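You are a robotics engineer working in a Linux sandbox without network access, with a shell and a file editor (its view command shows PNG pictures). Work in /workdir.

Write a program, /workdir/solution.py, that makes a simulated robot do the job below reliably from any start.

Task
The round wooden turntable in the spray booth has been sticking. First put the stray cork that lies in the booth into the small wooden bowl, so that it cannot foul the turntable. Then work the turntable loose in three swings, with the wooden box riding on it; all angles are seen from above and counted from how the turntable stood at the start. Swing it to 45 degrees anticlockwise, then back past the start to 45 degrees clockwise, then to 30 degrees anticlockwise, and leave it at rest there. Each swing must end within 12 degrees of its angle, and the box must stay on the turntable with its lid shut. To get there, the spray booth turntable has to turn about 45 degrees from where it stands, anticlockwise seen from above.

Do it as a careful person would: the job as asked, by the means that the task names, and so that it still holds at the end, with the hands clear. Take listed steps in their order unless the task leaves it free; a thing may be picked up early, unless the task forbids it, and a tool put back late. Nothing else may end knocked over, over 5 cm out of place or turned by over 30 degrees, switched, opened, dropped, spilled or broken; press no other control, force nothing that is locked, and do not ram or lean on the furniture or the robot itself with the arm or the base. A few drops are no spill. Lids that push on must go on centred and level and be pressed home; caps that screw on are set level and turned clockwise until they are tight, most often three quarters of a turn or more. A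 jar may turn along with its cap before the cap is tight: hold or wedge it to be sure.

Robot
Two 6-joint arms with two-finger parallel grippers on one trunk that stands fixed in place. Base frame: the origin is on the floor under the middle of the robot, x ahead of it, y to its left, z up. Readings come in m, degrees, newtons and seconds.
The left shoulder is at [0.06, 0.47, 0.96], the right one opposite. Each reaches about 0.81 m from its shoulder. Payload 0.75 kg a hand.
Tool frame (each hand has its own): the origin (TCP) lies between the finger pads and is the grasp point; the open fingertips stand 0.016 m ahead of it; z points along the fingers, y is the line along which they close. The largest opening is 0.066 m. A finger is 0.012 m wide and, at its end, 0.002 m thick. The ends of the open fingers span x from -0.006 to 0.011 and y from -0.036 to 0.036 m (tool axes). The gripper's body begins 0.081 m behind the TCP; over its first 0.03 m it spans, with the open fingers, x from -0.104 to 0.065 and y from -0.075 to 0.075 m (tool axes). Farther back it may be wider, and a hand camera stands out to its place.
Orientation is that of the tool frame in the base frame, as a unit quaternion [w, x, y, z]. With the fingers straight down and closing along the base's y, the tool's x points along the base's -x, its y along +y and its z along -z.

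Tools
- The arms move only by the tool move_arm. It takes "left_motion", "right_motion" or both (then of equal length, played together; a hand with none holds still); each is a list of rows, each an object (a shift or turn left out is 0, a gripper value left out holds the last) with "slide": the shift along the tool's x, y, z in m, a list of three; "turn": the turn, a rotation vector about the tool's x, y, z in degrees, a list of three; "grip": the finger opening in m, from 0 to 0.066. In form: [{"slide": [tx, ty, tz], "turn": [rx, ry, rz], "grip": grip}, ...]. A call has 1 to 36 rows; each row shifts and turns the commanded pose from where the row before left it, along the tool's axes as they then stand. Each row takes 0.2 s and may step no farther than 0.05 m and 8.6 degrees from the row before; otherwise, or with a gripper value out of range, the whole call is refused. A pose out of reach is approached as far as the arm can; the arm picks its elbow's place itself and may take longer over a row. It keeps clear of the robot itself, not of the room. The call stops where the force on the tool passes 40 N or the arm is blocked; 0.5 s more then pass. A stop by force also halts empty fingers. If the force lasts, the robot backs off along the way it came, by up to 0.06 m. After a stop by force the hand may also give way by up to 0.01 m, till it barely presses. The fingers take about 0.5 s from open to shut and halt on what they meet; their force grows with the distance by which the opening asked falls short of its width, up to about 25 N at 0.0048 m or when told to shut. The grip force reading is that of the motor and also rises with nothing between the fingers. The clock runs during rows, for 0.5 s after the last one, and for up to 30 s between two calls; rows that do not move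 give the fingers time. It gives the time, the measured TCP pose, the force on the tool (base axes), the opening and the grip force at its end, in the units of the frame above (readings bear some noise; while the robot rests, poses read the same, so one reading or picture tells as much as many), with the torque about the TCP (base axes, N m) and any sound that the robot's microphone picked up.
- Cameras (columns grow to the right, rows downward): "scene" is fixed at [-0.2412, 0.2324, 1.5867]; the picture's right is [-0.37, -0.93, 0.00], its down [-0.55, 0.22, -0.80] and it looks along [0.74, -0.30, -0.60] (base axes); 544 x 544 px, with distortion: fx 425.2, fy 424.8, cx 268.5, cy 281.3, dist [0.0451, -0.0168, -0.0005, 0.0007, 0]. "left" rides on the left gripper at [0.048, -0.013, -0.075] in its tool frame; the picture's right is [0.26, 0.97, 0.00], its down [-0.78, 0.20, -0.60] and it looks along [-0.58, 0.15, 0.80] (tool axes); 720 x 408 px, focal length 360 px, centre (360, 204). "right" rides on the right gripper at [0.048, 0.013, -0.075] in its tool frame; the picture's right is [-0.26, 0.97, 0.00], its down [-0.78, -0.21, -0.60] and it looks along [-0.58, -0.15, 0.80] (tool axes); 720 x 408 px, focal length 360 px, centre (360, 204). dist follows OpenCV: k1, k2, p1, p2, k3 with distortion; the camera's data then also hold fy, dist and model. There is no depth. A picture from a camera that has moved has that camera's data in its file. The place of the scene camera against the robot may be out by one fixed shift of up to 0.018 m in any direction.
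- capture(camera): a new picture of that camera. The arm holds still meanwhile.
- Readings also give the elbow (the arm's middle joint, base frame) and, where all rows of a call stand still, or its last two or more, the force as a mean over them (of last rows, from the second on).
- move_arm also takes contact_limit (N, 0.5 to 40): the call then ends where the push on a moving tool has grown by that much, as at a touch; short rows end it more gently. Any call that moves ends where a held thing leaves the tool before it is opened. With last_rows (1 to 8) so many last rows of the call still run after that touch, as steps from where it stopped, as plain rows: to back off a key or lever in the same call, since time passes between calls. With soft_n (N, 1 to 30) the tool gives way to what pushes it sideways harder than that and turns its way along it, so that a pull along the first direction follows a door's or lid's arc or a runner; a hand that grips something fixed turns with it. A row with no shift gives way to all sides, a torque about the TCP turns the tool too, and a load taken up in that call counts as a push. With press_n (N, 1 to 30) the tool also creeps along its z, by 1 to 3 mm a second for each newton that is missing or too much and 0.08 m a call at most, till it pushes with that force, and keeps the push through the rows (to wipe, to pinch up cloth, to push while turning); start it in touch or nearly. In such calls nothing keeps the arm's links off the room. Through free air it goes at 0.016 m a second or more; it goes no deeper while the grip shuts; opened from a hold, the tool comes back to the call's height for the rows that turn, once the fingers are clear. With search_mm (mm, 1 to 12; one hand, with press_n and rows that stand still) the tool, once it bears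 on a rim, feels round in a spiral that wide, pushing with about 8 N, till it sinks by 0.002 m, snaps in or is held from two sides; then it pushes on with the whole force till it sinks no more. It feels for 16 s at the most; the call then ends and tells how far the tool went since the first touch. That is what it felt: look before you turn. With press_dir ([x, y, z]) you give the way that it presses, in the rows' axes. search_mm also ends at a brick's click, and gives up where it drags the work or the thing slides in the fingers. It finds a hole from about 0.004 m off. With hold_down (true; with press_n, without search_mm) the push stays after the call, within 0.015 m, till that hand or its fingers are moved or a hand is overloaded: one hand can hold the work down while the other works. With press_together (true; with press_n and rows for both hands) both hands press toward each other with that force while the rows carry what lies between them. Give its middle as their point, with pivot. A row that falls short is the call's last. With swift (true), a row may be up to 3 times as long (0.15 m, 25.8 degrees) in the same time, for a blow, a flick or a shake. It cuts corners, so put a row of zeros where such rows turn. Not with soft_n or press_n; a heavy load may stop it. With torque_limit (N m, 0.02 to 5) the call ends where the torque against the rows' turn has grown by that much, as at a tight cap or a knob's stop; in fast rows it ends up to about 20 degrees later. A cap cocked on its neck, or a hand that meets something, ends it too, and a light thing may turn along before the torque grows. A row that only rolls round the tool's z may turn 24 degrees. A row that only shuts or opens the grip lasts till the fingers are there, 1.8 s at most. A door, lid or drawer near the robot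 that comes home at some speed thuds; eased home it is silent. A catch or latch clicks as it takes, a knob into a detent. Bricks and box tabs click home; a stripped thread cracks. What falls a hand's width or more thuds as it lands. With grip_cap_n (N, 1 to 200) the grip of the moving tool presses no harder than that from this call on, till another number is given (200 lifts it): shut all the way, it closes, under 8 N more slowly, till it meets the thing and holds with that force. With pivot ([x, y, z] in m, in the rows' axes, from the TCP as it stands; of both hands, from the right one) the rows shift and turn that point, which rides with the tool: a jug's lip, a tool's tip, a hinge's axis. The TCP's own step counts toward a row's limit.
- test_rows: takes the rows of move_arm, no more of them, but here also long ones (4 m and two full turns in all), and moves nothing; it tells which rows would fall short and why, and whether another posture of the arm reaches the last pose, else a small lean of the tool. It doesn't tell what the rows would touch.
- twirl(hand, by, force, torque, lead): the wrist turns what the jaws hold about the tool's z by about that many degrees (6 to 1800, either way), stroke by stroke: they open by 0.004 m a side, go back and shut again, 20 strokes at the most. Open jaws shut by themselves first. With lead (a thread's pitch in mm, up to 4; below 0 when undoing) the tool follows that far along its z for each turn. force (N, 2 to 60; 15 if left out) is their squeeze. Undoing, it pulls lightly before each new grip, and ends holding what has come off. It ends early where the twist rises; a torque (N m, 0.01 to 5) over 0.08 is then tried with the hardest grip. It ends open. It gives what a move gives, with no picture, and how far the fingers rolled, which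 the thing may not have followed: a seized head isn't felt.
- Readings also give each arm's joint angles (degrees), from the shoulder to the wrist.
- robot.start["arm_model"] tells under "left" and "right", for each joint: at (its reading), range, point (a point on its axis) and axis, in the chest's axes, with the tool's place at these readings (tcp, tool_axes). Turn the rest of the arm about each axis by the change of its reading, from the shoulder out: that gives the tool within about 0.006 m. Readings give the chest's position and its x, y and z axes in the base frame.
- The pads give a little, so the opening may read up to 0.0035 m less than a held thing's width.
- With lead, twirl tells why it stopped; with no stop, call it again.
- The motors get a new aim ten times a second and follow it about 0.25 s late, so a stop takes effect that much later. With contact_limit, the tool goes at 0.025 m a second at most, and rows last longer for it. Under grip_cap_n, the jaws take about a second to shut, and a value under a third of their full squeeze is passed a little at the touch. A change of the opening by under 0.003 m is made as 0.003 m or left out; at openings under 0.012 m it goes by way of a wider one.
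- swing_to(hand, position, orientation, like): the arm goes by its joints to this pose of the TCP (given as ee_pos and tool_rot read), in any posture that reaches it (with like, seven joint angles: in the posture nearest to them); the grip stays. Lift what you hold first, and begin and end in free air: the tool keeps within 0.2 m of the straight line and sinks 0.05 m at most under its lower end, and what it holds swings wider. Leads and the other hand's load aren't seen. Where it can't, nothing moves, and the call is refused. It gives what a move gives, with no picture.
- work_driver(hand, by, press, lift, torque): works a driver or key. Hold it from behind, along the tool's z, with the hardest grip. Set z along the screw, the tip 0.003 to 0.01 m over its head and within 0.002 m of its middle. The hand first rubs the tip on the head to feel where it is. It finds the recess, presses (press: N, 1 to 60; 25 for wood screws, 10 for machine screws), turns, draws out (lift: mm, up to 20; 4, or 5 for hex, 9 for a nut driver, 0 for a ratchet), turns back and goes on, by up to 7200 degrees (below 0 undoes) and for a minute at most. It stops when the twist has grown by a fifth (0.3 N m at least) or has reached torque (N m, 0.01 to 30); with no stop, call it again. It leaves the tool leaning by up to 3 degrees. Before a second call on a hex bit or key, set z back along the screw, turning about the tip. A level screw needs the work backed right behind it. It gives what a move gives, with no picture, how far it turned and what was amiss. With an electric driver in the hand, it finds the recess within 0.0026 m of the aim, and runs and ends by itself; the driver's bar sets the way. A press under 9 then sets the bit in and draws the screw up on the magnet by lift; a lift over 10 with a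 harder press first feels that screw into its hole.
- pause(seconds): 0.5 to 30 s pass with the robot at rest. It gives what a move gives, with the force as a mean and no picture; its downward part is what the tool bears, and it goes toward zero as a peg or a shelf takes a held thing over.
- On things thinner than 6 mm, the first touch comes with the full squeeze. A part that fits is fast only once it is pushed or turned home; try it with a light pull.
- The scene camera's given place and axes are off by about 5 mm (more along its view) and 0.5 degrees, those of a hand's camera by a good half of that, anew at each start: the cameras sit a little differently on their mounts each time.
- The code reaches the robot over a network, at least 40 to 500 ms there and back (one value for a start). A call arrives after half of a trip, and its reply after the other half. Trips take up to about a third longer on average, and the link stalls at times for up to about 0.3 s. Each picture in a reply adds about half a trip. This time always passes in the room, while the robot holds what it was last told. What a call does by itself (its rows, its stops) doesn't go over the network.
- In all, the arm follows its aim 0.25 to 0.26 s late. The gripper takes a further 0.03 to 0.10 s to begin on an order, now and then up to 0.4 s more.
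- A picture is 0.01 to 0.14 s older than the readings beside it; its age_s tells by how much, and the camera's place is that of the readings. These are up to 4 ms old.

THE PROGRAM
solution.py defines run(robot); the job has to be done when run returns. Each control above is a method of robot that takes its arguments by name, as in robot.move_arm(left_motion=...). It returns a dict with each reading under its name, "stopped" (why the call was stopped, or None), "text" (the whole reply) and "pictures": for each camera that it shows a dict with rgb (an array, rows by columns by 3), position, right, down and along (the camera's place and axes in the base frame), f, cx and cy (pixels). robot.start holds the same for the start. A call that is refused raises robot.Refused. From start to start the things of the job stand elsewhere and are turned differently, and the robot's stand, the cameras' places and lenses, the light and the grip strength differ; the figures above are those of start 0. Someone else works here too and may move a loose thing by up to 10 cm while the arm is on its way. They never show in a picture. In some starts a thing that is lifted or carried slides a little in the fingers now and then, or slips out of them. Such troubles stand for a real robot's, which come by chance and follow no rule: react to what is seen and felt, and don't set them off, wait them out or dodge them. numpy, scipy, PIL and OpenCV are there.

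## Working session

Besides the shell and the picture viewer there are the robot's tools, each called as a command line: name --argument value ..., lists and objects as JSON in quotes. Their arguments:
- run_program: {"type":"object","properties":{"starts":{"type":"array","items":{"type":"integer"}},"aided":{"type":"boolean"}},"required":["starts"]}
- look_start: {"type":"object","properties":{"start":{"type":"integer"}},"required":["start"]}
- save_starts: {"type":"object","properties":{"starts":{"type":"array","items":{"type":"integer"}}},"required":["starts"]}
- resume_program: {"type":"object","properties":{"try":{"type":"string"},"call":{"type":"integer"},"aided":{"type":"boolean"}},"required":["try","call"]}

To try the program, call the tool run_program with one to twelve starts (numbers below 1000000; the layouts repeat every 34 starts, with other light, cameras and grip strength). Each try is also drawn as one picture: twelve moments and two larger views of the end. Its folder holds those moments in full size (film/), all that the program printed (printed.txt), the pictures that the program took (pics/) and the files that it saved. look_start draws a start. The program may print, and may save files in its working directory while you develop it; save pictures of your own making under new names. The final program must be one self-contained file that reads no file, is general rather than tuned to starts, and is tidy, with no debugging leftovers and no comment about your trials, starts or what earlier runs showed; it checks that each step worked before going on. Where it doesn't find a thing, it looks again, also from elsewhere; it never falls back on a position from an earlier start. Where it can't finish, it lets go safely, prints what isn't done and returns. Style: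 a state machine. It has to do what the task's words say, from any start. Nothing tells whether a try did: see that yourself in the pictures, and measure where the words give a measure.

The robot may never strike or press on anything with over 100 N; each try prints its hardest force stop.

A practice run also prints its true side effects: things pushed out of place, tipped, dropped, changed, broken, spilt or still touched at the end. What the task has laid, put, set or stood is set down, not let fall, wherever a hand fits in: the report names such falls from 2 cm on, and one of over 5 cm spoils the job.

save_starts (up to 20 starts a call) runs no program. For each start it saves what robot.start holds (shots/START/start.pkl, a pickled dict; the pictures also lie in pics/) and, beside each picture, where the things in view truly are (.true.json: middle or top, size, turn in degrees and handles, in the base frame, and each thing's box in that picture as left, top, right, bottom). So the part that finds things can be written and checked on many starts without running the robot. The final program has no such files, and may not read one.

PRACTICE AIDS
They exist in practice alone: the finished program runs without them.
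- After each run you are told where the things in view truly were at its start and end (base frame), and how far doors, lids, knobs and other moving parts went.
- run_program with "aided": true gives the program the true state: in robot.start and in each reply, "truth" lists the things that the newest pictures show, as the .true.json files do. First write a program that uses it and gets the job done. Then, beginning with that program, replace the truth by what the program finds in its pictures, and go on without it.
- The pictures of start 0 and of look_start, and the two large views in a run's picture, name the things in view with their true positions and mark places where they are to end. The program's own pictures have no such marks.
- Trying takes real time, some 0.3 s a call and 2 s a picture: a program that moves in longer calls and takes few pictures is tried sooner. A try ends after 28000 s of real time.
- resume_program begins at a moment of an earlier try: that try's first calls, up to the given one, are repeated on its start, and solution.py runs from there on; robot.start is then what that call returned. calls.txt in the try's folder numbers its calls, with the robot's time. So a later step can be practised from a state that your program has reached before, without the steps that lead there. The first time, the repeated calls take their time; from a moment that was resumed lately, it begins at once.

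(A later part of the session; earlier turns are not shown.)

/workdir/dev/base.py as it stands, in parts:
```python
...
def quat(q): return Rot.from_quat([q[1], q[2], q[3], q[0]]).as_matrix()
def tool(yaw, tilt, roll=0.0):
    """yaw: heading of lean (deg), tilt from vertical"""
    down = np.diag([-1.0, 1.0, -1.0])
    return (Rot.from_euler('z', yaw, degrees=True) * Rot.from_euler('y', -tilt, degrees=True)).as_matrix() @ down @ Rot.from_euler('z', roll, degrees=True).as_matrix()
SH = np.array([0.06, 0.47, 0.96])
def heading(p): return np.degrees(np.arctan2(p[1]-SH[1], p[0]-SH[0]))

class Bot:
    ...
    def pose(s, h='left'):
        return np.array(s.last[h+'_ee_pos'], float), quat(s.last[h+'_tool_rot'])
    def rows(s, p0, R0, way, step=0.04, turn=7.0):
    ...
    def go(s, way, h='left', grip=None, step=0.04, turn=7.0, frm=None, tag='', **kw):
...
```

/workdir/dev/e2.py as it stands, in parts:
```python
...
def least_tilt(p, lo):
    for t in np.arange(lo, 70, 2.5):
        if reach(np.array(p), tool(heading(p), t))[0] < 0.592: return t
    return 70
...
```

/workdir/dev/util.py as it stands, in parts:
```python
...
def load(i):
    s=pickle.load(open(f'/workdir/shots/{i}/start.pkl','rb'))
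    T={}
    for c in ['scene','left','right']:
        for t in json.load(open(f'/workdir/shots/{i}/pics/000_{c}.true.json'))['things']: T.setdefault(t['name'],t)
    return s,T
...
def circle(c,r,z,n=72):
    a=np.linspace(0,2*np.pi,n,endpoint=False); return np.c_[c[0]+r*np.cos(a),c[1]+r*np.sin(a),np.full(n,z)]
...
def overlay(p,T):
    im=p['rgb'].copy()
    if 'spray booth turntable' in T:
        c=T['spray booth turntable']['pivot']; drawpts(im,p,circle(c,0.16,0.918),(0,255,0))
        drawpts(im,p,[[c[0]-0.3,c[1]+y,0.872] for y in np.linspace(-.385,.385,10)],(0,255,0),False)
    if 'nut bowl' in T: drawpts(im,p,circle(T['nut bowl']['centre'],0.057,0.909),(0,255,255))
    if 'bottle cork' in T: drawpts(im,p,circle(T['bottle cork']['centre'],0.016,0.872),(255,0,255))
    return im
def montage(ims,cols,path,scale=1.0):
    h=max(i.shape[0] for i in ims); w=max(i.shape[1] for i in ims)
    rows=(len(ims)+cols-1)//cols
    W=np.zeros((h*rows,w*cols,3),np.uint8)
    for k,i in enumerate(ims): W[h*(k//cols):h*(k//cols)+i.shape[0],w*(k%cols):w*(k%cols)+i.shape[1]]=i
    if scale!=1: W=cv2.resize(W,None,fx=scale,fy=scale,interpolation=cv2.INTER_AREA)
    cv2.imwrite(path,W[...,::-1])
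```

```bash
cd /workdir/runs; for s in 0 2; do sed -n '1,42p' 004_start$s/printed.txt | sed "s/ pics \[\]//; s/ stop None//; s/left cmd//; s/'name': 'bottle cork', //; s/'foot_top_z'.*//" | cut -c1-170 | head -34; echo; done; cd ../dev; python3 -c "
from util import *
ims=[]
for s in (0,2):
    L=pickle.load(open(f'../runs/004_start{s}/log.pkl','rb'))
    T={}
    for t,r in L:
        for x in r.get('truth',[]): T[x['name']]=x
        if 'left' in r.get('pictures',{}) and s==2 and t!='start': ims.append(overlay(r['pictures']['left'],T))
        if 'truth' in r and t.startswith('cap'): print(s,t,T['nut bowl']['centre'],end='; ')
montage(ims[:16],4,'../pics/a.png',0.56)
"
```

```text
  [0.3  0.32 1.2 ] err [-0.0018  0.0024  0.0002] [ 0.1 -0.1  0.7] F [-10.6, 7.6, -15.0] gap 0.0659 t 1.5
  [0.3  0.25 1.2 ] err [-0.0004 -0.0011  0.0012] [ 0.  -0.3 -0.6] F [-9.7, 10.5, -16.8] gap 0.0659 t 3.8
  [0.27 0.16 1.17] err [-0.0009  0.0017 -0.0015] [0.5 0.1 0.1] F [-9.1, 14.5, -13.7] gap 0.0659 t 5.6
tilts 37.5 20.0
  [0.4995 0.0685 0.9921] err [-0.0033 -0.0036 -0.0008] [ 0.4  0.9 -0.6] F [-16.2, 15.1, -4.4] gap 0.0659 t 8.8
  [0.4962 0.0649 1.08  ] err [ 0.0012 -0.001   0.0003] [-0.5 -0.5  0.2] F [-20.9, 19.6, -12.6] gap 0.0659 t 10.5
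  [0.3464 0.3276 1.08  ] err [ 0.0051 -0.0035 -0.0031] [-0.  0.  0.] F [11.0, -7.1, 4.7] gap 0.0659 t 12.9
cork  [0.3464 0.3276 0.975 ] err [-0.0033  0.003   0.0074] [-0.5 -0.9  0.2] F [1.3, -1.6, 6.4] gap 0.0659 t 14.9
  fix  [0.3464 0.3276 0.975 ] err [-0.0027  0.0014 -0.0046] [0.2 0.8 0.1] F [-6.7, 5.1, -1.2] gap 0.0659 t 15.8
cork  [0.4027 0.2996 0.934 ] err [-0.0016  0.0013 -0.0008] [ 0.4  0.6 -0.1] F [-12.5, 7.0, -0.6] gap 0.0659 t 17.8
cork  [0.4192 0.2914 0.8832] err [ 0.0046 -0.0029  0.0072] [-0.8 -0.9  0.2] F [-3.7, 2.3, 14.0] gap 0.0659 t 19.5
  fix  [0.4192 0.2914 0.8832] err [ 0.0048 -0.003   0.0071] [-0.9 -1.5  0. ] F [2.8, -0.5, 21.5] gap 0.0659 t 20.5
gap 0.0292 25.2
lift  [0.422  0.2853 0.9504] err [-0.0053  0.0044 -0.0279] [ 2.2  3.6 -0. ] F [-1.8, -0.9, -9.7] gap 0.0292 t 24.6
  fix  [0.422  0.2853 0.9504] err [-0.0003  0.0013  0.001 ] [ 0.  -0.  -0.1] F [2.9, -3.0, -7.0] gap 0.0292 t 25.7
{'centre': [0.417, 0.291, 0.95], 'size': [0.032, 0.032, 0.03], 'yaw': -106.0, 'tilt': 1, 
carry  [0.484  0.0827 0.955 ] err [0.0022 0.0021 0.0179] [-0.4 -1.8  0.3] F [-16.9, 16.4, -4.8] gap 0.0292 t 28.7
  fix  [0.484  0.0827 0.955 ] err [ 0.0014 -0.0022  0.004 ] [-0.6 -0.6 -0.2] F [-1.7, 1.3, 4.2] gap 0.0292 t 29.7
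{'centre': [0.481, 0.087, 0.956], 'size': [0.032, 0.032, 0.03], 'yaw': -122.0, 'tilt': 3, 
carry  [0.5209 0.049  0.955 ] err [-0.002   0.0008 -0.0055] [ 0.5  0.6 -0.3] F [-21.4, 20.6, -7.3] gap 0.0292 t 31.2
  fix  [0.5209 0.049  0.955 ] err [ 0.0009 -0.0012 -0.0007] [0.3 0.3 0.2] F [-16.8, 16.6, -3.6] gap 0.0292 t 32.1
{'centre': [0.518, 0.054, 0.953], 'size': [0.032, 0.032, 0.03], 'yaw': -122.0, 'tilt': 3, 
over  [ 0.58  -0.005  0.945] err [ 0.0007 -0.0003 -0.0013] [-0.  -0.   0.2] F [8.2, -6.6, 3.9] gap 0.0292 t 34.3
{'centre': [0.578, 0.001, 0.936], 'size': [0.032, 0.032, 0.03], 'yaw': -121.0, 'tilt': 17, 
in  [ 0.58  -0.005  0.905] err [ 0.0013 -0.0007 -0.0078] [0.1 0.  0.1] F [10.2, -8.8, 1.7] gap 0.0292 t 36.4
  fix  [ 0.58  -0.005  0.905] err [-0.0007  0.0006 -0.0076] [0.5 0.7 0. ] F [3.0, -4.1, -3.3] gap 0.0292 t 37.3
{'centre': [0.579, 0.0, 0.895], 'size': [0.032, 0.032, 0.03], 'yaw': -121.0, 'tilt': 3, 
  [0.5571 0.0159 0.9584] err [ 0.0004 -0.0009 -0.0079] [0.2 0.2 0. ] F [23.9, -22.7, 1.5] gap 0.0455 t 40.5
  [0.4995 0.0685 0.9921] err [ 0.0003 -0.0011  0.0034] [-0.5 -0.3 -0.2] F [18.2, -17.2, 2.9] gap 0.0659 t 41.8
{'centre': [0.578, 0.005, 0.894], 'size': [0.032, 0.032, 0.03], 'yaw': -123.0, 'tilt': 0, 
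  [0.4998 0.0674 1.08  ] err [-0.0053  0.0052  0.0181] [-0.8 -1.  -0.1] F [-19.1, 17.7, -12.2] gap 0.0659 t 43.5
  [0.4063 0.3387 1.16  ] err [ 0.0074 -0.0039 -0.0084] [-0.5  0.7  0.1] F [17.0, -6.6, 9.8] gap 0.0659 t 45.9
  [0.5417 0.3425 1.02  ] err [-0.0059  0.0045  0.0166] [-0.2 -0.9 -0.3] F [2.1, -0.5, 6.1] gap 0.0 t 48.1
hover  [0.5417 0.3425 0.955 ] err [ 0.0016  0.0022 -0.0007] [ 0.  -0.1  0.2] F [2.5, -0.2, 7.3] gap 0.0 t 49.5

  [0.3  0.32 1.2 ] err [ 0.002  -0.0029 -0.0037] [0.1 0.6 0.3] F [7.5, -6.7, 5.1] gap 0.0659 t 1.4
  [0.3  0.25 1.2 ] err [-0.0038  0.0055  0.0055] [-0.7 -0.6  0.3] F [-10.6, 9.8, -15.5] gap 0.0659 t 3.2
  [0.27 0.16 1.17] err [-0.0013  0.0021 -0.0009] [ 0.5 -0.1  0. ] F [-8.0, 13.7, -12.0] gap 0.0659 t 4.6
tilts 57.5 27.5
  [0.4831 0.0207 0.9487] err [-0.0044 -0.0051 -0.001 ] [ 0.5  0.5 -0.8] F [-10.9, 12.4, 0.4] gap 0.0659 t 7.4
  [0.4787 0.0156 1.08  ] err [ 0.0041 -0.0014 -0.0267] [1.2 1.1 0. ] F [0.8, -0.6, -7.2] gap 0.0659 t 8.9
  [0.5097 0.1033 1.08  ] err [-0.0028  0.0023  0.0243] [-2.1 -1.6  0.1] F [-18.2, 14.9, -11.5] gap 0.0659 t 10.2
cork  [0.5097 0.1033 0.9638] err [0.0009 0.0029 0.007 ] [ 0.1 -0.3  0.2] F [1.8, -1.9, 6.6] gap 0.0659 t 12.4
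  fix  [0.5097 0.1033 0.9638] err [ 0.0006 -0.     -0.0014] [ 0.1 -0.1  0.3] F [2.5, -1.6, 6.0] gap 0.0659 t 13.2
cork  [0.5621 0.0606 0.9314] err [-0.0026  0.0008 -0.0064] [ 0.4  0.6 -0.1] F [-20.5, 18.4, -3.5] gap 0.0659 t 14.8
  fix  [0.5621 0.0606 0.9314] err [ 0.0001 -0.0016 -0.0002] [ 0.   0.1 -0. ] F [-22.5, 17.8, -3.7] gap 0.0659 t 15.6
cork  [0.5814 0.0448 0.8835] err [-0.0005 -0.0016  0.0108] [-0.3 -0.5 -0.6] F [-29.5, 24.6, 8.3] gap 0.0659 t 16.9
  fix  [0.5814 0.0448 0.8835] err [ 0.0014 -0.0028  0.0104] [-0.7 -0.6 -0.3] F [-25.1, 20.2, 10.0] gap 0.0659 t 17.8
gap 0.0294 33.4
lift  [0.5768 0.0316 0.9534] err [ 0.0054  0.0129 -0.0225] [1.9 1.4 1. ] F [-20.3, 16.4, -2.1] gap 0.0294 t 20.7
  fix  [0.5768 0.0316 0.9534] err [0.0028 0.0026 0.0034] [-0.1 -0.4  0.2] F [-10.2, 9.0, 0.7] gap 0.0294 t 21.5
{'centre': [0.571, 0.042, 0.954], 'size': [0.032, 0.032, 0.03], 'yaw': -115.0, 'tilt': 7, 
carry  [0.4879 0.0156 0.955 ] err [ 0.0005 -0.0027 -0.0207] [ 0.9  0.9 -0.1] F [22.7, -25.1, 3.3] gap 0.0294 t 23.1
  fix  [0.4879 0.0156 0.955 ] err [-0.0031  0.0009 -0.0027] [0.5 0.2 0. ] F [22.7, -24.8, 4.3] gap 0.0294 t 23.9
{'centre': [0.48, 0.024, 0.952], 'size': [0.032, 0.032, 0.03], 'yaw': -123.0, 'tilt': 10, 
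carry  [ 0.5222 -0.0208  0.955 ] err [-0.0027  0.0006  0.0238] [-1.1 -0.6 -0.1] F [-20.6, 20.8, -5.1] gap 0.0294 t 25.3
  fix  [ 0.5222 -0.0208  0.955 ] err [ 0.0015 -0.0026  0.0057] [-0.9 -0.7 -0.1] F [3.1, -3.8, 6.2] gap 0.0294 t 26.1
{'centre': [0.519, -0.017, 0.957], 'size': [0.032, 0.032, 0.03], 'yaw': -122.0, 'tilt': 10, 
over  [ 0.577 -0.079  0.945] err [-0.0013  0.0024 -0.0083] [ 1.2  0.7 -0.1] F [-22.6, 21.6, 0.0] gap 0.0294 t 27.7
  fix  [ 0.577 -0.079  0.945] err [0.0018 0.0001 0.0001] [-0.2 -0.2  0.3] F [-20.5, 22.2, 0.9] gap 0.0294 t 28.5
{'centre': [0.574, -0.075, 0.938], 'size': [0.032, 0.032, 0.03], 'yaw': -121.0, 'tilt': 33, 
in  [ 0.577 -0.079  0.905] err [ 0.0025 -0.0014  0.0057] [-1.  -0.7  0.3] F [9.5, -9.7, 6.4] gap 0.0294 t 30.3
  fix  [ 0.577 -0.079  0.905] err [ 0.002  -0.0012  0.0049] [-0.7 -0.5 -0.2] F [-0.5, 0.2, 5.6] gap 0.0294 t 31.1
{'centre': [0.574, -0.076, 0.902], 'size': [0.032, 0.032, 0.03], 'yaw': -122.0, 'tilt': 33, 
  [ 0.5506 -0.0489  0.9573] err [-0.0024  0.0002 -0.0371] [ 3.   3.1 -0.2] F [20.0, -21.7, -3.9] gap 0.0454 t 34.1
  [0.4831 0.0207 0.9487] err [ 0.0008 -0.0005  0.0065] [-0.6 -1.1  0.2] F [13.5, -13.1, -4.1] gap 0.0659 t 35.4
{'centre': [0.551, -0.053, 0.894], 'size': [0.032, 0.032, 0.03], 'yaw': -122.0, 'tilt': 0, 
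  [0.4839 0.0202 1.08  ] err [-0.0013  0.0018 -0.0075] [ 0.6  0.7 -0. ] F [0.5, -1.8, -7.7] gap 0.0659 t 36.9
  [0.5021 0.327  1.16  ] err [-0.0038 -0.0185  0.0114] [-4.7 -5.  -1.5] F [-14.3, 4.1, -13.0] gap 0.0659 t 39.2

0 cap survey [0.58, -0.005, 0.891]; 0 cap survey [0.58, -0.005, 0.891]; 0 cap survey [0.58, -0.005, 0.891]; 0 cap survey [0.58, -0.005, 0.891]; 0 cap bowl open [0.58, -0.005, 0.891]; 0 cap cork [0.58, -0.005, 0.891]; 0 cap cork [0.58, -0.005, 0.891]; 0 cap cork [0.58, -0.005, 0.891]; 0 cap held [0.58, -0.005, 0.891]; 0 cap held [0.58, -0.005, 0.891]; 0 cap bowl held [0.58, -0.005, 0.891]; 0 cap bowl held [0.58, -0.005, 0.891]; 0 cap bowl held [0.58, -0.005, 0.891]; 0 cap bowl held [0.578, -0.004, 0.891]; 0 cap bowl after [0.576, 0.001, 0.891]; 0 cap table [0.576, 0.001, 0.891]; 0 cap arc [0.576, 0.001, 0.891]; 0 cap table [0.576, 0.001, 0.891]; 0 cap arc [0.576, 0.001, 0.891]; 0 cap table [0.576, 0.001, 0.891]; 0 cap arc [0.576, 0.001, 0.891]; 0 cap table [0.576, 0.001, 0.891]; 2 cap survey [0.577, -0.079, 0.891]; 2 cap survey [0.577, -0.079, 0.891]; 2 cap survey [0.577, -0.079, 0.891]; 2 cap survey [0.577, -0.079, 0.891]; 2 cap bowl open [0.577, -0.079, 0.891]; 2 cap cork [0.577, -0.079, 0.891]; 2 cap cork [0.577, -0.079, 0.891]; 2 cap cork [0.577, -0.079, 0.891]; 2 cap held [0.577, -0.079, 0.891]; 2 cap held [0.577, -0.079, 0.891]; 2 cap bowl held [0.577, -0.079, 0.891]; 2 cap bowl held [0.577, -0.079, 0.891]; 2 cap bowl held [0.577, -0.079, 0.891]; 2 cap bowl held [0.577, -0.079, 0.893]; 2 cap bowl after [0.548, -0.051, 0.891]; 2 cap table [0.548, -0.051, 0.891]; 2 cap arc [0.548, -0.051, 0.891]; 2 cap table [0.548, -0.051, 0.891]; 2 cap arc [0.548, -0.051, 0.891]; 2 cap table [0.548, -0.051, 0.891]; 2 cap arc [0.548, -0.051, 0.891]; 2 cap table [0.548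, -0.051, 0.891]; 
```

View /workdir/pics/a.png

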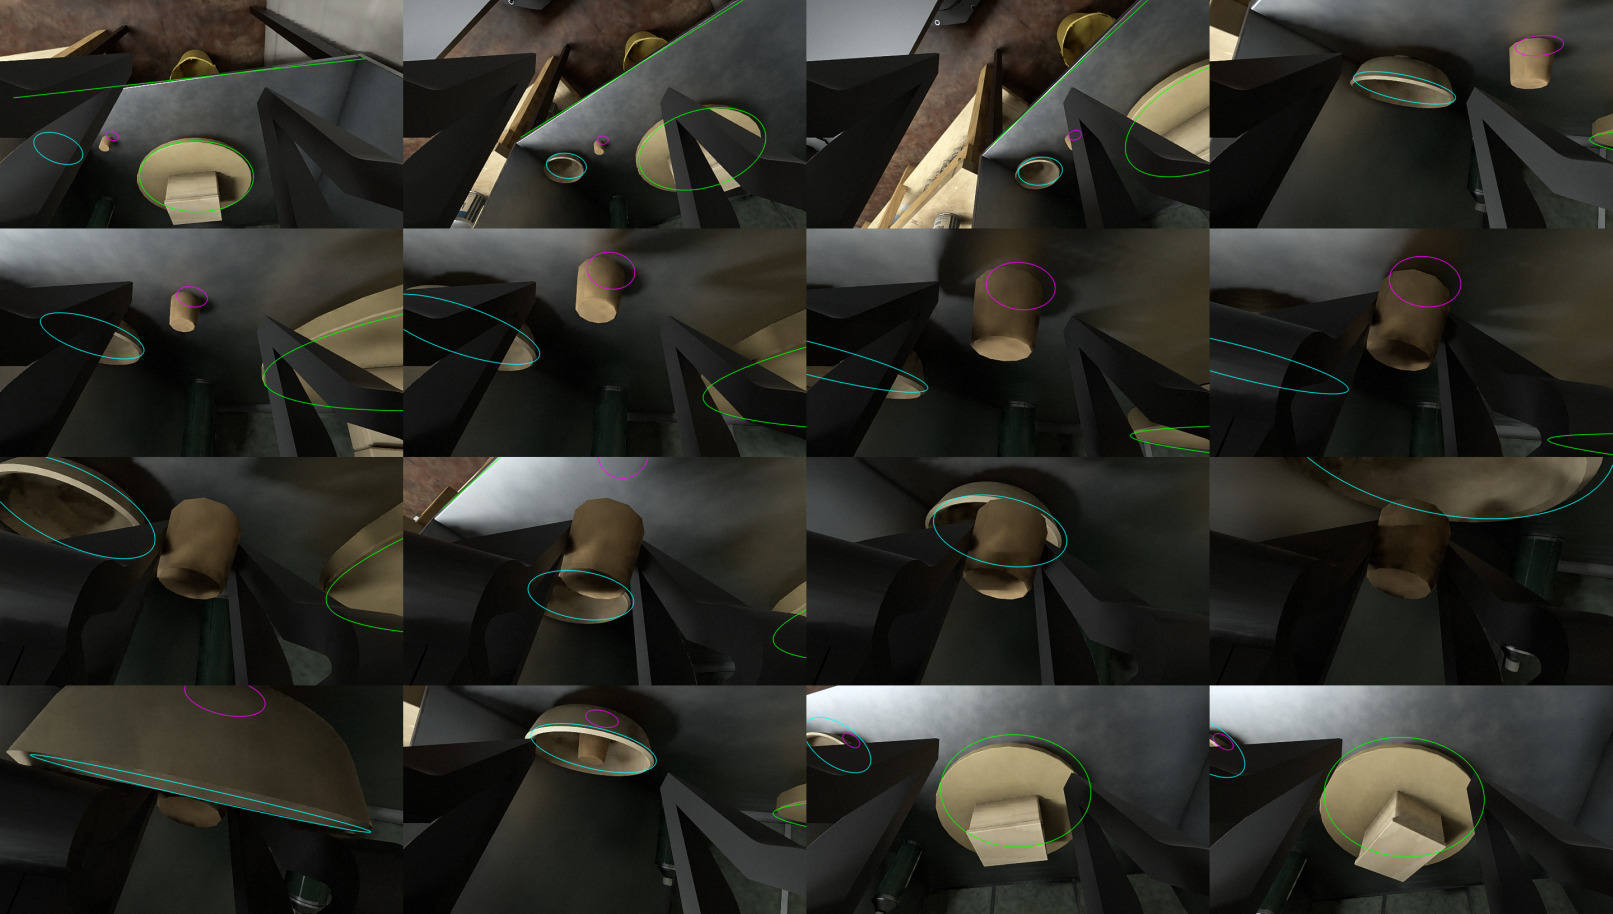

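```bash
cd /workdir && cat > dev/e3.py <<'EOF'
import io, contextlib
def run(robot):
    b = Bot(robot)
    rng = np.random.default_rng(int(abs(robot.start['left_ee_pos'][0])*1e4))
    data = []
    with contextlib.redirect_stdout(io.StringIO()):
        p, R = b.pose('right')
        if p[1] > -0.3:
            b.go([((0.17, p[1]-0.03, 1.15), R), ((0.17, -0.3, 1.15), R)], 'right')
        def mv(p, R, **k):
            b.go([(p, R)], **k); data.append((b.cmd['left'], {k: v for k, v in b.last.items() if k.startswith('left')}))
        for i in range(14):
            r = rng.uniform(0.36, 0.7); h = np.radians(rng.uniform(-42, -25))
            p = np.array([0.06+r*np.cos(h), 0.47+r*np.sin(h), rng.uniform(1.07, 1.1)])
            t = least_tilt(p+[0.03, -0.03, 0.03], 15) if r < 0.6 else least_tilt(p+[0.02, -0.02, 0.03], 15)
            if t > 62: continue
            mv(p, tool(heading(p), t))
            for k in range(3):
                q = p + rng.uniform(-0.02, 0.02, 3)
                mv(q, tool(heading(q)+rng.uniform(-3, 3), t+rng.uniform(0, 4)), step=0.02)
        p = np.array([0.45, 0.12, 1.08]); mv(p, tool(heading(p), 45))
    pickle.dump((data, robot.start['arm_model']), open('fric.pkl', 'wb'))
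    p0, R0 = b.cmd['left']
    for d in (0.595, 0.6, 0.603, 0.605):
        R = tool(-42, 50); w = np.array([np.cos(np.radians(-42)), np.sin(np.radians(-42)), 0.14]); w = w/np.linalg.norm(w)*d
        q = SH + w + 0.2*R[:, 2]
        print(d, robot.test_rows(left_motion=b.rows(p0, R0, [(q, R)]))['text'][:200])
EOF
(cat dev/base.py; sed -n '1,14p' dev/e2.py; cat dev/e3.py) > solution.py; python3 -c "import ast;ast.parse(open('solution.py').read())"; sed -n '60,75p' solution.py
```

```text
    fore = np.array([w[0]/r*np.cos(el), w[1]/r*np.cos(el), np.sin(el)])
    return d, np.degrees(np.arccos(np.clip(fore @ R[:, 2], -1, 1)))
def least_tilt(p, lo):
    for t in np.arange(lo, 70, 2.5):
        if reach(np.array(p), tool(heading(p), t))[0] < 0.592: return t
    return 70
def to(b, p, R, fix=1, **kw):
import io, contextlib
def run(robot):
    b = Bot(robot)
    rng = np.random.default_rng(int(abs(robot.start['left_ee_pos'][0])*1e4))
    data = []
    with contextlib.redirect_stdout(io.StringIO()):
        p, R = b.pose('right')
        if p[1] > -0.3:
            b.go([((0.17, p[1]-0.03, 1.15), R), ((0.17, -0.3, 1.15), R)], 'right')Traceback (most recent call last):
  File "<string>", line 1, in <module>
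    import ast;ast.parse(open('solution.py').read())
               ~~~~~~~~~^^^^^^^^^^^^^^^^^^^^^^^^^^^^
    return compile(source, filename, mode, flags,
                   _feature_version=feature_version, optimize=optimize)
  File "<unknown>", line 67
    import io, contextlib
    ^^^^^^
IndentationError: expected an indented block after function definition on line 66
```

run_program --starts '[3,21,18]'

```text
start 3: the program crashed; ended at 0 s after 0 calls; force stops 0; side effects: none; picture: runs/005_start3/film.png
truly, at the start (base frame, m): bottle cork middle [0.557, 0.156, 0.887], turned 141.0 degrees; nut bowl middle [0.628, 0.015, 0.891], turned -130.0 degrees; spray booth turntable middle [0.74, 0.25, 0.906], turned to 0.0 degrees (shut 0.0, open 360.0); spray booth fan switch middle [0.431, -0.18, 1.156], turned to -0.0 degrees (shut 0.0, open 50.0); keepsake box lid middle [0.738, 0.25, 0.996], turned to -0.0 degrees (shut 0.0, open 100.0); keepsake box middle [0.74, 0.25, 0.954], turned -90.0 degrees
truly, at the end (base frame, m): bottle cork middle [0.557, 0.156, 0.887], turned 141.0 degrees; nut bowl middle [0.628, 0.015, 0.891], turned -130.0 degrees; spray booth turntable middle [0.74, 0.25, 0.906], turned to 0.0 degrees (shut 0.0, open 360.0); spray booth fan switch middle [0.431, -0.18, 1.156], turned to -0.0 degrees (shut 0.0, open 50.0); keepsake box lid middle [0.738, 0.25, 0.996], turned to -0.0 degrees (shut 0.0, open 100.0); keepsake box middle [0.74, 0.25, 0.954], turned -90.0 degrees
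truly, parts that move: spray booth turntable turns from 0 (shut) to 360 (open) degrees: 0 at the start, 0 to 0 on the way, 0 at the end; spray booth fan switch turns from 0 (shut) to 50 (open) degrees: -0 at the start, -0 to -0 on the way, -0 at the end; keepsake box lid turns from 0 (shut) to 100 (open) degrees: -0 at the start, -0 to -0 on the way, -0 at the end
Traceback (most recent call last):
  File "solution.py", line 67
    import io, contextlib
    ^^^^^^
IndentationError: expected an indented block after function definition on line 66

start 21: the program crashed; ended at 0 s after 0 calls; force stops 0; side effects: none; picture: runs/005_start21/film.png
truly, at the start (base frame, m): bottle cork middle [0.437, 0.046, 0.887], turned 70.0 degrees; nut bowl middle [0.562, -0.024, 0.891], turned 140.0 degrees; spray booth turntable middle [0.69, 0.25, 0.906], turned to 0.0 degrees (shut 0.0, open 360.0); spray booth fan switch middle [0.381, -0.18, 1.156], turned to -0.0 degrees (shut 0.0, open 50.0); keepsake box lid middle [0.688, 0.25, 0.996], turned to -0.0 degrees (shut 0.0, open 100.0); keepsake box middle [0.69, 0.25, 0.954], turned -90.0 degrees
truly, at the end (base frame, m): bottle cork middle [0.437, 0.046, 0.887], turned 70.0 degrees; nut bowl middle [0.562, -0.024, 0.891], turned 140.0 degrees; spray booth turntable middle [0.69, 0.25, 0.906], turned to 0.0 degrees (shut 0.0, open 360.0); spray booth fan switch middle [0.381, -0.18, 1.156], turned to -0.0 degrees (shut 0.0, open 50.0); keepsake box lid middle [0.688, 0.25, 0.996], turned to -0.0 degrees (shut 0.0, open 100.0); keepsake box middle [0.69, 0.25, 0.954], turned -90.0 degrees
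truly, parts that move: spray booth turntable turns from 0 (shut) to 360 (open) degrees: 0 at the start, 0 to 0 on the way, 0 at the end; spray booth fan switch turns from 0 (shut) to 50 (open) degrees: -0 at the start, -0 to -0 on the way, -0 at the end; keepsake box lid turns from 0 (shut) to 100 (open) degrees: -0 at the start, -0 to -0 on the way, -0 at the end
Traceback (most recent call last):
  File "solution.py", line 67
    import io, contextlib
    ^^^^^^
IndentationError: expected an indented block after function definition on line 66

start 18: the program crashed; ended at 0 s after 0 calls; force stops 0; side effects: none; picture: runs/005_start18/film.png
truly, at the start (base frame, m): bottle cork middle [0.486, 0.167, 0.887], turned -164.0 degrees; nut bowl middle [0.614, 0.014, 0.891], turned -95.0 degrees; spray booth turntable middle [0.69, 0.3, 0.906], turned to 0.0 degrees (shut 0.0, open 360.0); spray booth fan switch middle [0.381, -0.13, 1.156], turned to -0.0 degrees (shut 0.0, open 50.0); keepsake box lid middle [0.688, 0.3, 0.996], turned to -0.0 degrees (shut 0.0, open 100.0); settled paint tin middle [0.47, -0.4, 0.927], turned -90.0 degrees; keepsake box middle [0.69, 0.3, 0.954], turned -90.0 degrees
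truly, at the end (base frame, m): bottle cork middle [0.486, 0.167, 0.887], turned -164.0 degrees; nut bowl middle [0.614, 0.014, 0.891], turned -95.0 degrees; spray booth turntable middle [0.69, 0.3, 0.906], turned to 0.0 degrees (shut 0.0, open 360.0); spray booth fan switch middle [0.381, -0.13, 1.156], turned to -0.0 degrees (shut 0.0, open 50.0); keepsake box lid middle [0.688, 0.3, 0.996], turned to -0.0 degrees (shut 0.0, open 100.0); settled paint tin middle [0.47, -0.4, 0.927], turned -90.0 degrees; keepsake box middle [0.69, 0.3, 0.954], turned -90.0 degrees
truly, parts that move: spray booth turntable turns from 0 (shut) to 360 (open) degrees: 0 at the start, 0 to 0 on the way, 0 at the end; spray booth fan switch turns from 0 (shut) to 50 (open) degrees: -0 at the start, -0 to -0 on the way, -0 at the end; keepsake box lid turns from 0 (shut) to 100 (open) degrees: -0 at the start, -0 to -0 on the way, -0 at the end
Traceback (most recent call last):
  File "solution.py", line 67
    import io, contextlib
    ^^^^^^
IndentationError: expected an indented block after function definition on line 66
```

```bash
cd /workdir && (cat dev/base.py; sed -n '1,13p' dev/e2.py; cat dev/e3.py) > solution.py; python3 -c "import ast;ast.parse(open('solution.py').read()); print('ok')"
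```

```text
ok
```

run_program --starts '[3,21,18]' --aided true

```text
start 3: the program ran to its end; ended at 59 s after 62 calls; force stops 0; side effects: none; picture: runs/006_start3/film.png
truly, at the start (base frame, m): bottle cork middle [0.557, 0.156, 0.887], turned 141.0 degrees; nut bowl middle [0.628, 0.015, 0.891], turned -130.0 degrees; spray booth turntable middle [0.74, 0.25, 0.906], turned to 0.0 degrees (shut 0.0, open 360.0); spray booth fan switch middle [0.431, -0.18, 1.156], turned to -0.0 degrees (shut 0.0, open 50.0); keepsake box lid middle [0.738, 0.25, 0.996], turned to -0.0 degrees (shut 0.0, open 100.0); keepsake box middle [0.74, 0.25, 0.954], turned -90.0 degrees
truly, at the end (base frame, m): bottle cork middle [0.557, 0.156, 0.887], turned 141.0 degrees; nut bowl middle [0.628, 0.015, 0.891], turned -130.0 degrees; spray booth turntable middle [0.74, 0.25, 0.906], turned to 0.0 degrees (shut 0.0, open 360.0); spray booth fan switch middle [0.431, -0.18, 1.156], turned to -0.0 degrees (shut 0.0, open 50.0); keepsake box lid middle [0.738, 0.25, 0.996], turned to -0.0 degrees (shut 0.0, open 100.0); keepsake box middle [0.74, 0.25, 0.954], turned -90.0 degrees; settled paint tin middle [0.52, -0.45, 0.927], turned -90.0 degrees; lacquer spray can middle [0.88, 0.094, 0.961], turned 90.0 degrees
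truly, parts that move: spray booth turntable turns from 0 (shut) to 360 (open) degrees: 0 at the start, 0 to 0 on the way, 0 at the end; spray booth fan switch turns from 0 (shut) to 50 (open) degrees: -0 at the start, -0 to -0 on the way, -0 at the end; keepsake box lid turns from 0 (shut) to 100 (open) degrees: -0 at the start, -0 to -0 on the way, -0 at the end
0.595 every row is in reach
0.6 every row is in reach
0.603 every row is in reach
0.605 every row is in reach

start 21: the program ran to its end; ended at 79 s after 58 calls; force stops 0; side effects: none; picture: runs/006_start21/film.png
truly, at the start (base frame, m): bottle cork middle [0.437, 0.046, 0.887], turned 70.0 degrees; nut bowl middle [0.562, -0.024, 0.891], turned 140.0 degrees; spray booth turntable middle [0.69, 0.25, 0.906], turned to 0.0 degrees (shut 0.0, open 360.0); spray booth fan switch middle [0.381, -0.18, 1.156], turned to -0.0 degrees (shut 0.0, open 50.0); keepsake box lid middle [0.688, 0.25, 0.996], turned to -0.0 degrees (shut 0.0, open 100.0); keepsake box middle [0.69, 0.25, 0.954], turned -90.0 degrees
truly, at the end (base frame, m): bottle cork middle [0.437, 0.046, 0.887], turned 70.0 degrees; nut bowl middle [0.562, -0.024, 0.891], turned 140.0 degrees; spray booth turntable middle [0.69, 0.25, 0.906], turned to 0.0 degrees (shut 0.0, open 360.0); spray booth fan switch middle [0.381, -0.18, 1.156], turned to -0.0 degrees (shut 0.0, open 50.0); keepsake box lid middle [0.688, 0.25, 0.996], turned to -0.0 degrees (shut 0.0, open 100.0); keepsake box middle [0.69, 0.25, 0.954], turned -90.0 degrees; settled paint tin middle [0.47, -0.45, 0.927], turned -90.0 degrees
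truly, parts that move: spray booth turntable turns from 0 (shut) to 360 (open) degrees: 0 at the start, 0 to 0 on the way, 0 at the end; spray booth fan switch turns from 0 (shut) to 50 (open) degrees: -0 at the start, -0 to -0 on the way, -0 at the end; keepsake box lid turns from 0 (shut) to 100 (open) degrees: -0 at the start, -0 to -0 on the way, -0 at the end
0.595 every row is in reach
0.6 every row is in reach
0.603 every row is in reach
0.605 every row is in reach

start 18: the program ran to its end; ended at 61 s after 54 calls; force stops 0; side effects: none; picture: runs/006_start18/film.png
truly, at the start (base frame, m): bottle cork middle [0.486, 0.167, 0.887], turned -164.0 degrees; nut bowl middle [0.614, 0.014, 0.891], turned -95.0 degrees; spray booth turntable middle [0.69, 0.3, 0.906], turned to 0.0 degrees (shut 0.0, open 360.0); spray booth fan switch middle [0.381, -0.13, 1.156], turned to -0.0 degrees (shut 0.0, open 50.0); keepsake box lid middle [0.688, 0.3, 0.996], turned to -0.0 degrees (shut 0.0, open 100.0); settled paint tin middle [0.47, -0.4, 0.927], turned -90.0 degrees; keepsake box middle [0.69, 0.3, 0.954], turned -90.0 degrees
truly, at the end (base frame, m): bottle cork middle [0.486, 0.167, 0.887], turned -164.0 degrees; nut bowl middle [0.614, 0.014, 0.891], turned -95.0 degrees; spray booth turntable middle [0.69, 0.3, 0.906], turned to 0.0 degrees (shut 0.0, open 360.0); spray booth fan switch middle [0.381, -0.13, 1.156], turned to -0.0 degrees (shut 0.0, open 50.0); keepsake box lid middle [0.688, 0.3, 0.996], turned to -0.0 degrees (shut 0.0, open 100.0); keepsake box middle [0.69, 0.3, 0.954], turned -90.0 degrees; settled paint tin middle [0.47, -0.4, 0.927], turned -90.0 degrees; lacquer spray can button middle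 [0.83, 0.051, 1.06], slid to -0.0 (shut 0.0, open 0.003); lacquer spray can middle [0.83, 0.051, 0.961], turned 90.0 degrees
truly, parts that move: spray booth turntable turns from 0 (shut) to 360 (open) degrees: 0 at the start, 0 to 0 on the way, 0 at the end; spray booth fan switch turns from 0 (shut) to 50 (open) degrees: -0 at the start, -0 to -0 on the way, -0 at the end; keepsake box lid turns from 0 (shut) to 100 (open) degrees: -0 at the start, -0 to -0 on the way, -0 at the end; lacquer spray can button slides from 0 (shut) to 3 (open) mm: -0 at the start, -0 to -0 on the way, -0 at the end
0.595 every row is in reach
0.6 every row is in reach
0.603 every row is in reach
0.605 every row is in reach
```

```bash
cd /workdir/dev; cat > kin.py <<'EOF'
import numpy as np, pickle
from scipy.spatial.transform import Rotation as Rot
from base import quat
class Kin:
    def __init__(s, m, chest):
        u = [i for i, (lo, hi) in enumerate(m['range']) if hi > lo]; s.u = u
        s.q0 = np.radians(m['at'])[u]; s.pt = np.array(m['point'])[u] + chest; s.ax = np.array(m['axis'])[u]
        s.ax /= np.linalg.norm(s.ax, axis=1)[:, None]
        s.tcp = np.array(m['tcp']) + chest; s.R = Rot.from_matrix(np.array(m['tool_axes']).T).as_matrix()
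    def fk(s, q):
        R, t = np.eye(3), np.zeros(3); P = []; A = []
        for a, p, d in zip(s.ax, s.pt, q - s.q0):
            P.append(R @ p + t); A.append(R @ a)
            S = Rot.from_rotvec(a*d).as_matrix(); t = t + R @ (p - S @ p); R = R @ S
        p = R @ s.tcp + t; P = np.array(P); A = np.array(A)
        return p, R @ s.R, np.vstack([np.cross(A, p - P).T, A.T])
    def ik(s, p, R, q):
        for _ in range(50):
            p0, R0, J = s.fk(q); e = np.r_[p - p0, Rot.from_matrix(R @ R0.T).as_rotvec()]
            q = q + np.linalg.solve(J.T @ J + 1e-6*np.eye(6), J.T @ e)
            if np.abs(e).max() < 1e-6: break
        return q
if __name__ == '__main__':
    np.set_printoptions(precision=2, suppress=True, linewidth=150)
    from util import *
    W = np.full((600, 1500, 3), 255, np.uint8)
    for n, col in ((3, (255, 0, 0)), (21, (0, 160, 0)), (18, (0, 0, 255))):
        D, am = pickle.load(open(f'../runs/006_start{n}/fric.pkl', 'rb'))
        K = Kin(am['left'], np.array([0, 0, 0.96]))
        E = []; TAU = []; Q = []; fe = []
        for (cp, cR), r in D:
            q = np.radians(r['left_joint angles'])[K.u]
            p, R, J = K.fk(q); mp = np.array(r['left_ee_pos']); mR = quat(r['left_tool_rot'])
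            fe.append(np.r_[(p-mp)*1000, np.degrees(Rot.from_matrix(R @ mR.T).as_rotvec())])
            qc = K.ik(cp + (p-mp), R @ mR.T @ cR, q)
            E.append(np.degrees(qc-q)); TAU.append(J.T @ np.r_[r['left_contact_force'], r['left_torque']]); Q.append(np.degrees(q))
        E, TAU, Q = map(np.array, (E, TAU, Q))
        print(n, 'fk err', np.abs(fe).max(0), 'q range', Q.min(0), Q.max(0))
        for j in range(6):
            k = np.polyfit(TAU[:, j], E[:, j], 1)
            print('  joint', j, 'deg/Nm,off', k, 'resid', np.std(E[:, j]-np.polyval(k, TAU[:, j])).round(2), 'E pct', np.percentile(E[:, j], [5, 25, 75, 95]))
            dq = np.diff(Q[:, j]+E[:, j])
            for x, y in zip(dq, E[1:, j]):
                cv2.circle(W, (int(250+500*(j % 3)+np.clip(x, -8, 8)*30), int(150+300*(j//3)-y*60)), 3, col, -1)
            cv2.line(W, (500*(j%3), 150+300*(j//3)), (500*(j%3)+490, 150+300*(j//3)), (0,0,0)); cv2.line(W, (250+500*(j%3), 300*(j//3)), (250+500*(j%3), 300*(j//3)+290), (0,0,0))
    cv2.imwrite('../pics/a.png', cv2.resize(W,None,fx=.7,fy=.7,interpolation=cv2.INTER_AREA))
EOF
python3 kin.py
```

```text
3 fk err [0.49 0.54 0.84 0.16 0.14 0.15] q range [23.6 -2.6 55.2 -2.  37.4 -3.5] [43.6 31.5 95.8  2.3 82.4  3.8]
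  joint 0 deg/Nm,off [-0.31  0.05] resid 0.22 E pct [-0.34 -0.08  0.22  0.5 ]
  joint 1 deg/Nm,off [ 0.09 -0.82] resid 1.08 E pct [-2.28 -1.77  0.27  0.71]
  joint 2 deg/Nm,off [-0.12  0.3 ] resid 0.46 E pct [-0.77 -0.29  0.85  1.47]
  joint 3 deg/Nm,off [-0.42 -0.06] resid 0.23 E pct [-0.38 -0.21  0.1   0.33]
  joint 4 deg/Nm,off [ 0.05 -0.46] resid 0.53 E pct [-1.34 -0.96  0.02  0.38]
  joint 5 deg/Nm,off [0.35 0.02] resid 0.32 E pct [-0.48 -0.24  0.28  0.5 ]
21 fk err [0.39 0.55 0.93 0.13 0.15 0.15] q range [ 24.6 -12.6  58.4  -5.5  28.4  -4.3] [ 42.9  27.5 102.3   3.3  83.6   6.7]
  joint 0 deg/Nm,off [-0.4   0.07] resid 0.18 E pct [-0.31 -0.15  0.23  0.46]
  joint 1 deg/Nm,off [ 0.29 -0.55] resid 0.84 E pct [-1.8  -1.2   0.49  0.73]
  joint 2 deg/Nm,off [-0.11 -0.13] resid 0.31 E pct [-1.06 -0.5   0.37  0.63]
  joint 3 deg/Nm,off [ 0.36 -0.16] resid 0.29 E pct [-0.56 -0.31  0.05  0.29]
  joint 4 deg/Nm,off [ 0.04 -0.16] resid 0.42 E pct [-0.79 -0.44  0.13  0.46]
  joint 5 deg/Nm,off [-2.77  0.2 ] resid 0.37 E pct [-0.39 -0.08  0.43  0.71]
18 fk err [0.59 0.59 0.96 0.15 0.16 0.14] q range [25.   2.6 56.  -4.8 26.2 -5.1] [42.  28.8 91.2  4.6 82.9  6. ]
  joint 0 deg/Nm,off [-0.35 -0.  ] resid 0.15 E pct [-0.33 -0.12  0.18  0.33]
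  joint 1 deg/Nm,off [ 0.09 -1.06] resid 1.16 E pct [-2.46 -2.03  0.36  0.54]
  joint 2 deg/Nm,off [-0.11  0.11] resid 0.28 E pct [-0.85 -0.32  0.73  1.03]
  joint 3 deg/Nm,off [-0.13 -0.08] resid 0.31 E pct [-0.65 -0.23  0.14  0.35]
  joint 4 deg/Nm,off [ 0.02 -0.4 ] resid 0.34 E pct [-0.9  -0.68 -0.19  0.15]
  joint 5 deg/Nm,off [ 0.12 -0.03] resid 0.35 E pct [-0.58 -0.27  0.22  0.5 ]
```

View /workdir/pics/a.png

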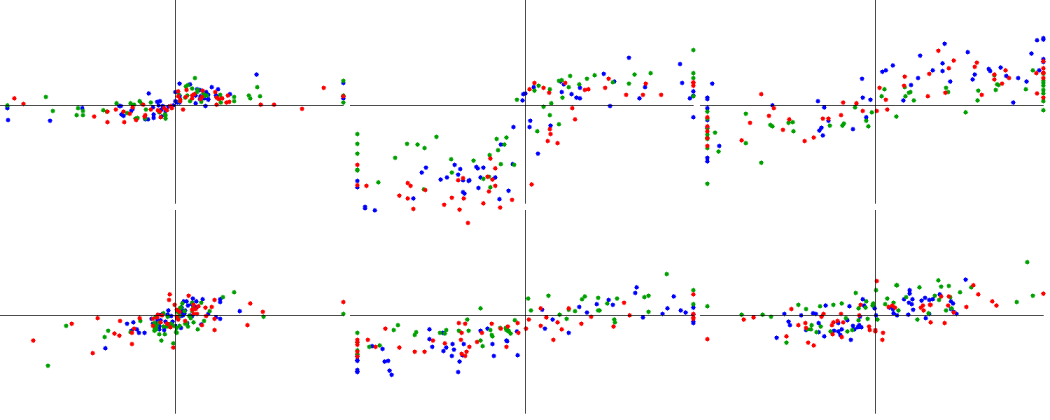

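```bash
cd /workdir/dev; python3 -c "
from util import *
from base import quat
L=pickle.load(open('../runs/004_start0/log.pkl','rb'))
P=[(t,r['pictures']['left']) for t,r in L if 'left' in r.get('pictures',{})]
print([(i,t) for i,(t,p) in enumerate(P)])
L1=pickle.load(open('../runs/003_start16/log.pkl','rb'))
P1=[r['pictures']['left'] for t,r in L1 if 'left' in r.get('pictures',{})]
ims=[]
for p in (P[3][1],P[9][1],P[10][1],P1[6]):
    im=(255*(p['rgb']/255.)**0.45).astype(np.uint8)
    for x in range(0,720,100): cv2.line(im,(x,0),(x,408),(0,200,255),1)
    for y in range(0,408,100): cv2.line(im,(0,y),(720,y),(0,200,255),1)
    ims.append(im)
montage(ims,2,'../pics/a.png',1.0)
for i in range(0,24,3):
    s,T=load(i); p=s['pictures']['left']; R=quat(s['left_tool_rot'])
    print(((p['position']-s['left_ee_pos'])@R).round(4),(p['along']@R).round(3),(p['right']@R).round(3),p['f'])
"
```

```text
[(0, 'start'), (1, 'cap survey'), (2, 'cap survey'), (3, 'cap survey'), (4, 'cap bowl open'), (5, 'cap cork'), (6, 'cap cork'), (7, 'cap cork'), (8, 'cap held'), (9, 'cap held'), (10, 'cap bowl held'), (11, 'cap bowl held'), (12, 'cap bowl held'), (13, 'cap bowl held'), (14, 'cap bowl after'), (15, 'cap table'), (16, 'cap table'), (17, 'cap table'), (18, 'cap table')]
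[ 0.0475 -0.012  -0.0743] [-0.576  0.151  0.803] [0.254 0.967 0.   ] 360.3
[ 0.0485 -0.0119 -0.074 ] [-0.577  0.153  0.803] [ 0.256  0.967 -0.   ] 360.3
[ 0.0476 -0.0119 -0.0741] [-0.576  0.153  0.803] [ 0.256  0.967 -0.001] 360.3
[ 0.0481 -0.0136 -0.0741] [-0.576  0.153  0.803] [0.258 0.966 0.001] 360.3
[ 0.0486 -0.0136 -0.0742] [-0.575  0.154  0.804] [ 0.258  0.966 -0.001] 360.3
[ 0.0488 -0.0133 -0.0741] [-0.577  0.154  0.802] [ 0.256  0.967 -0.001] 360.3
[ 0.0487 -0.0118 -0.074 ] [-0.577  0.15   0.803] [0.255 0.967 0.001] 360.3
[ 0.0471 -0.0125 -0.0739] [-0.577  0.153  0.803] [ 0.255  0.967 -0.001] 360.3
```

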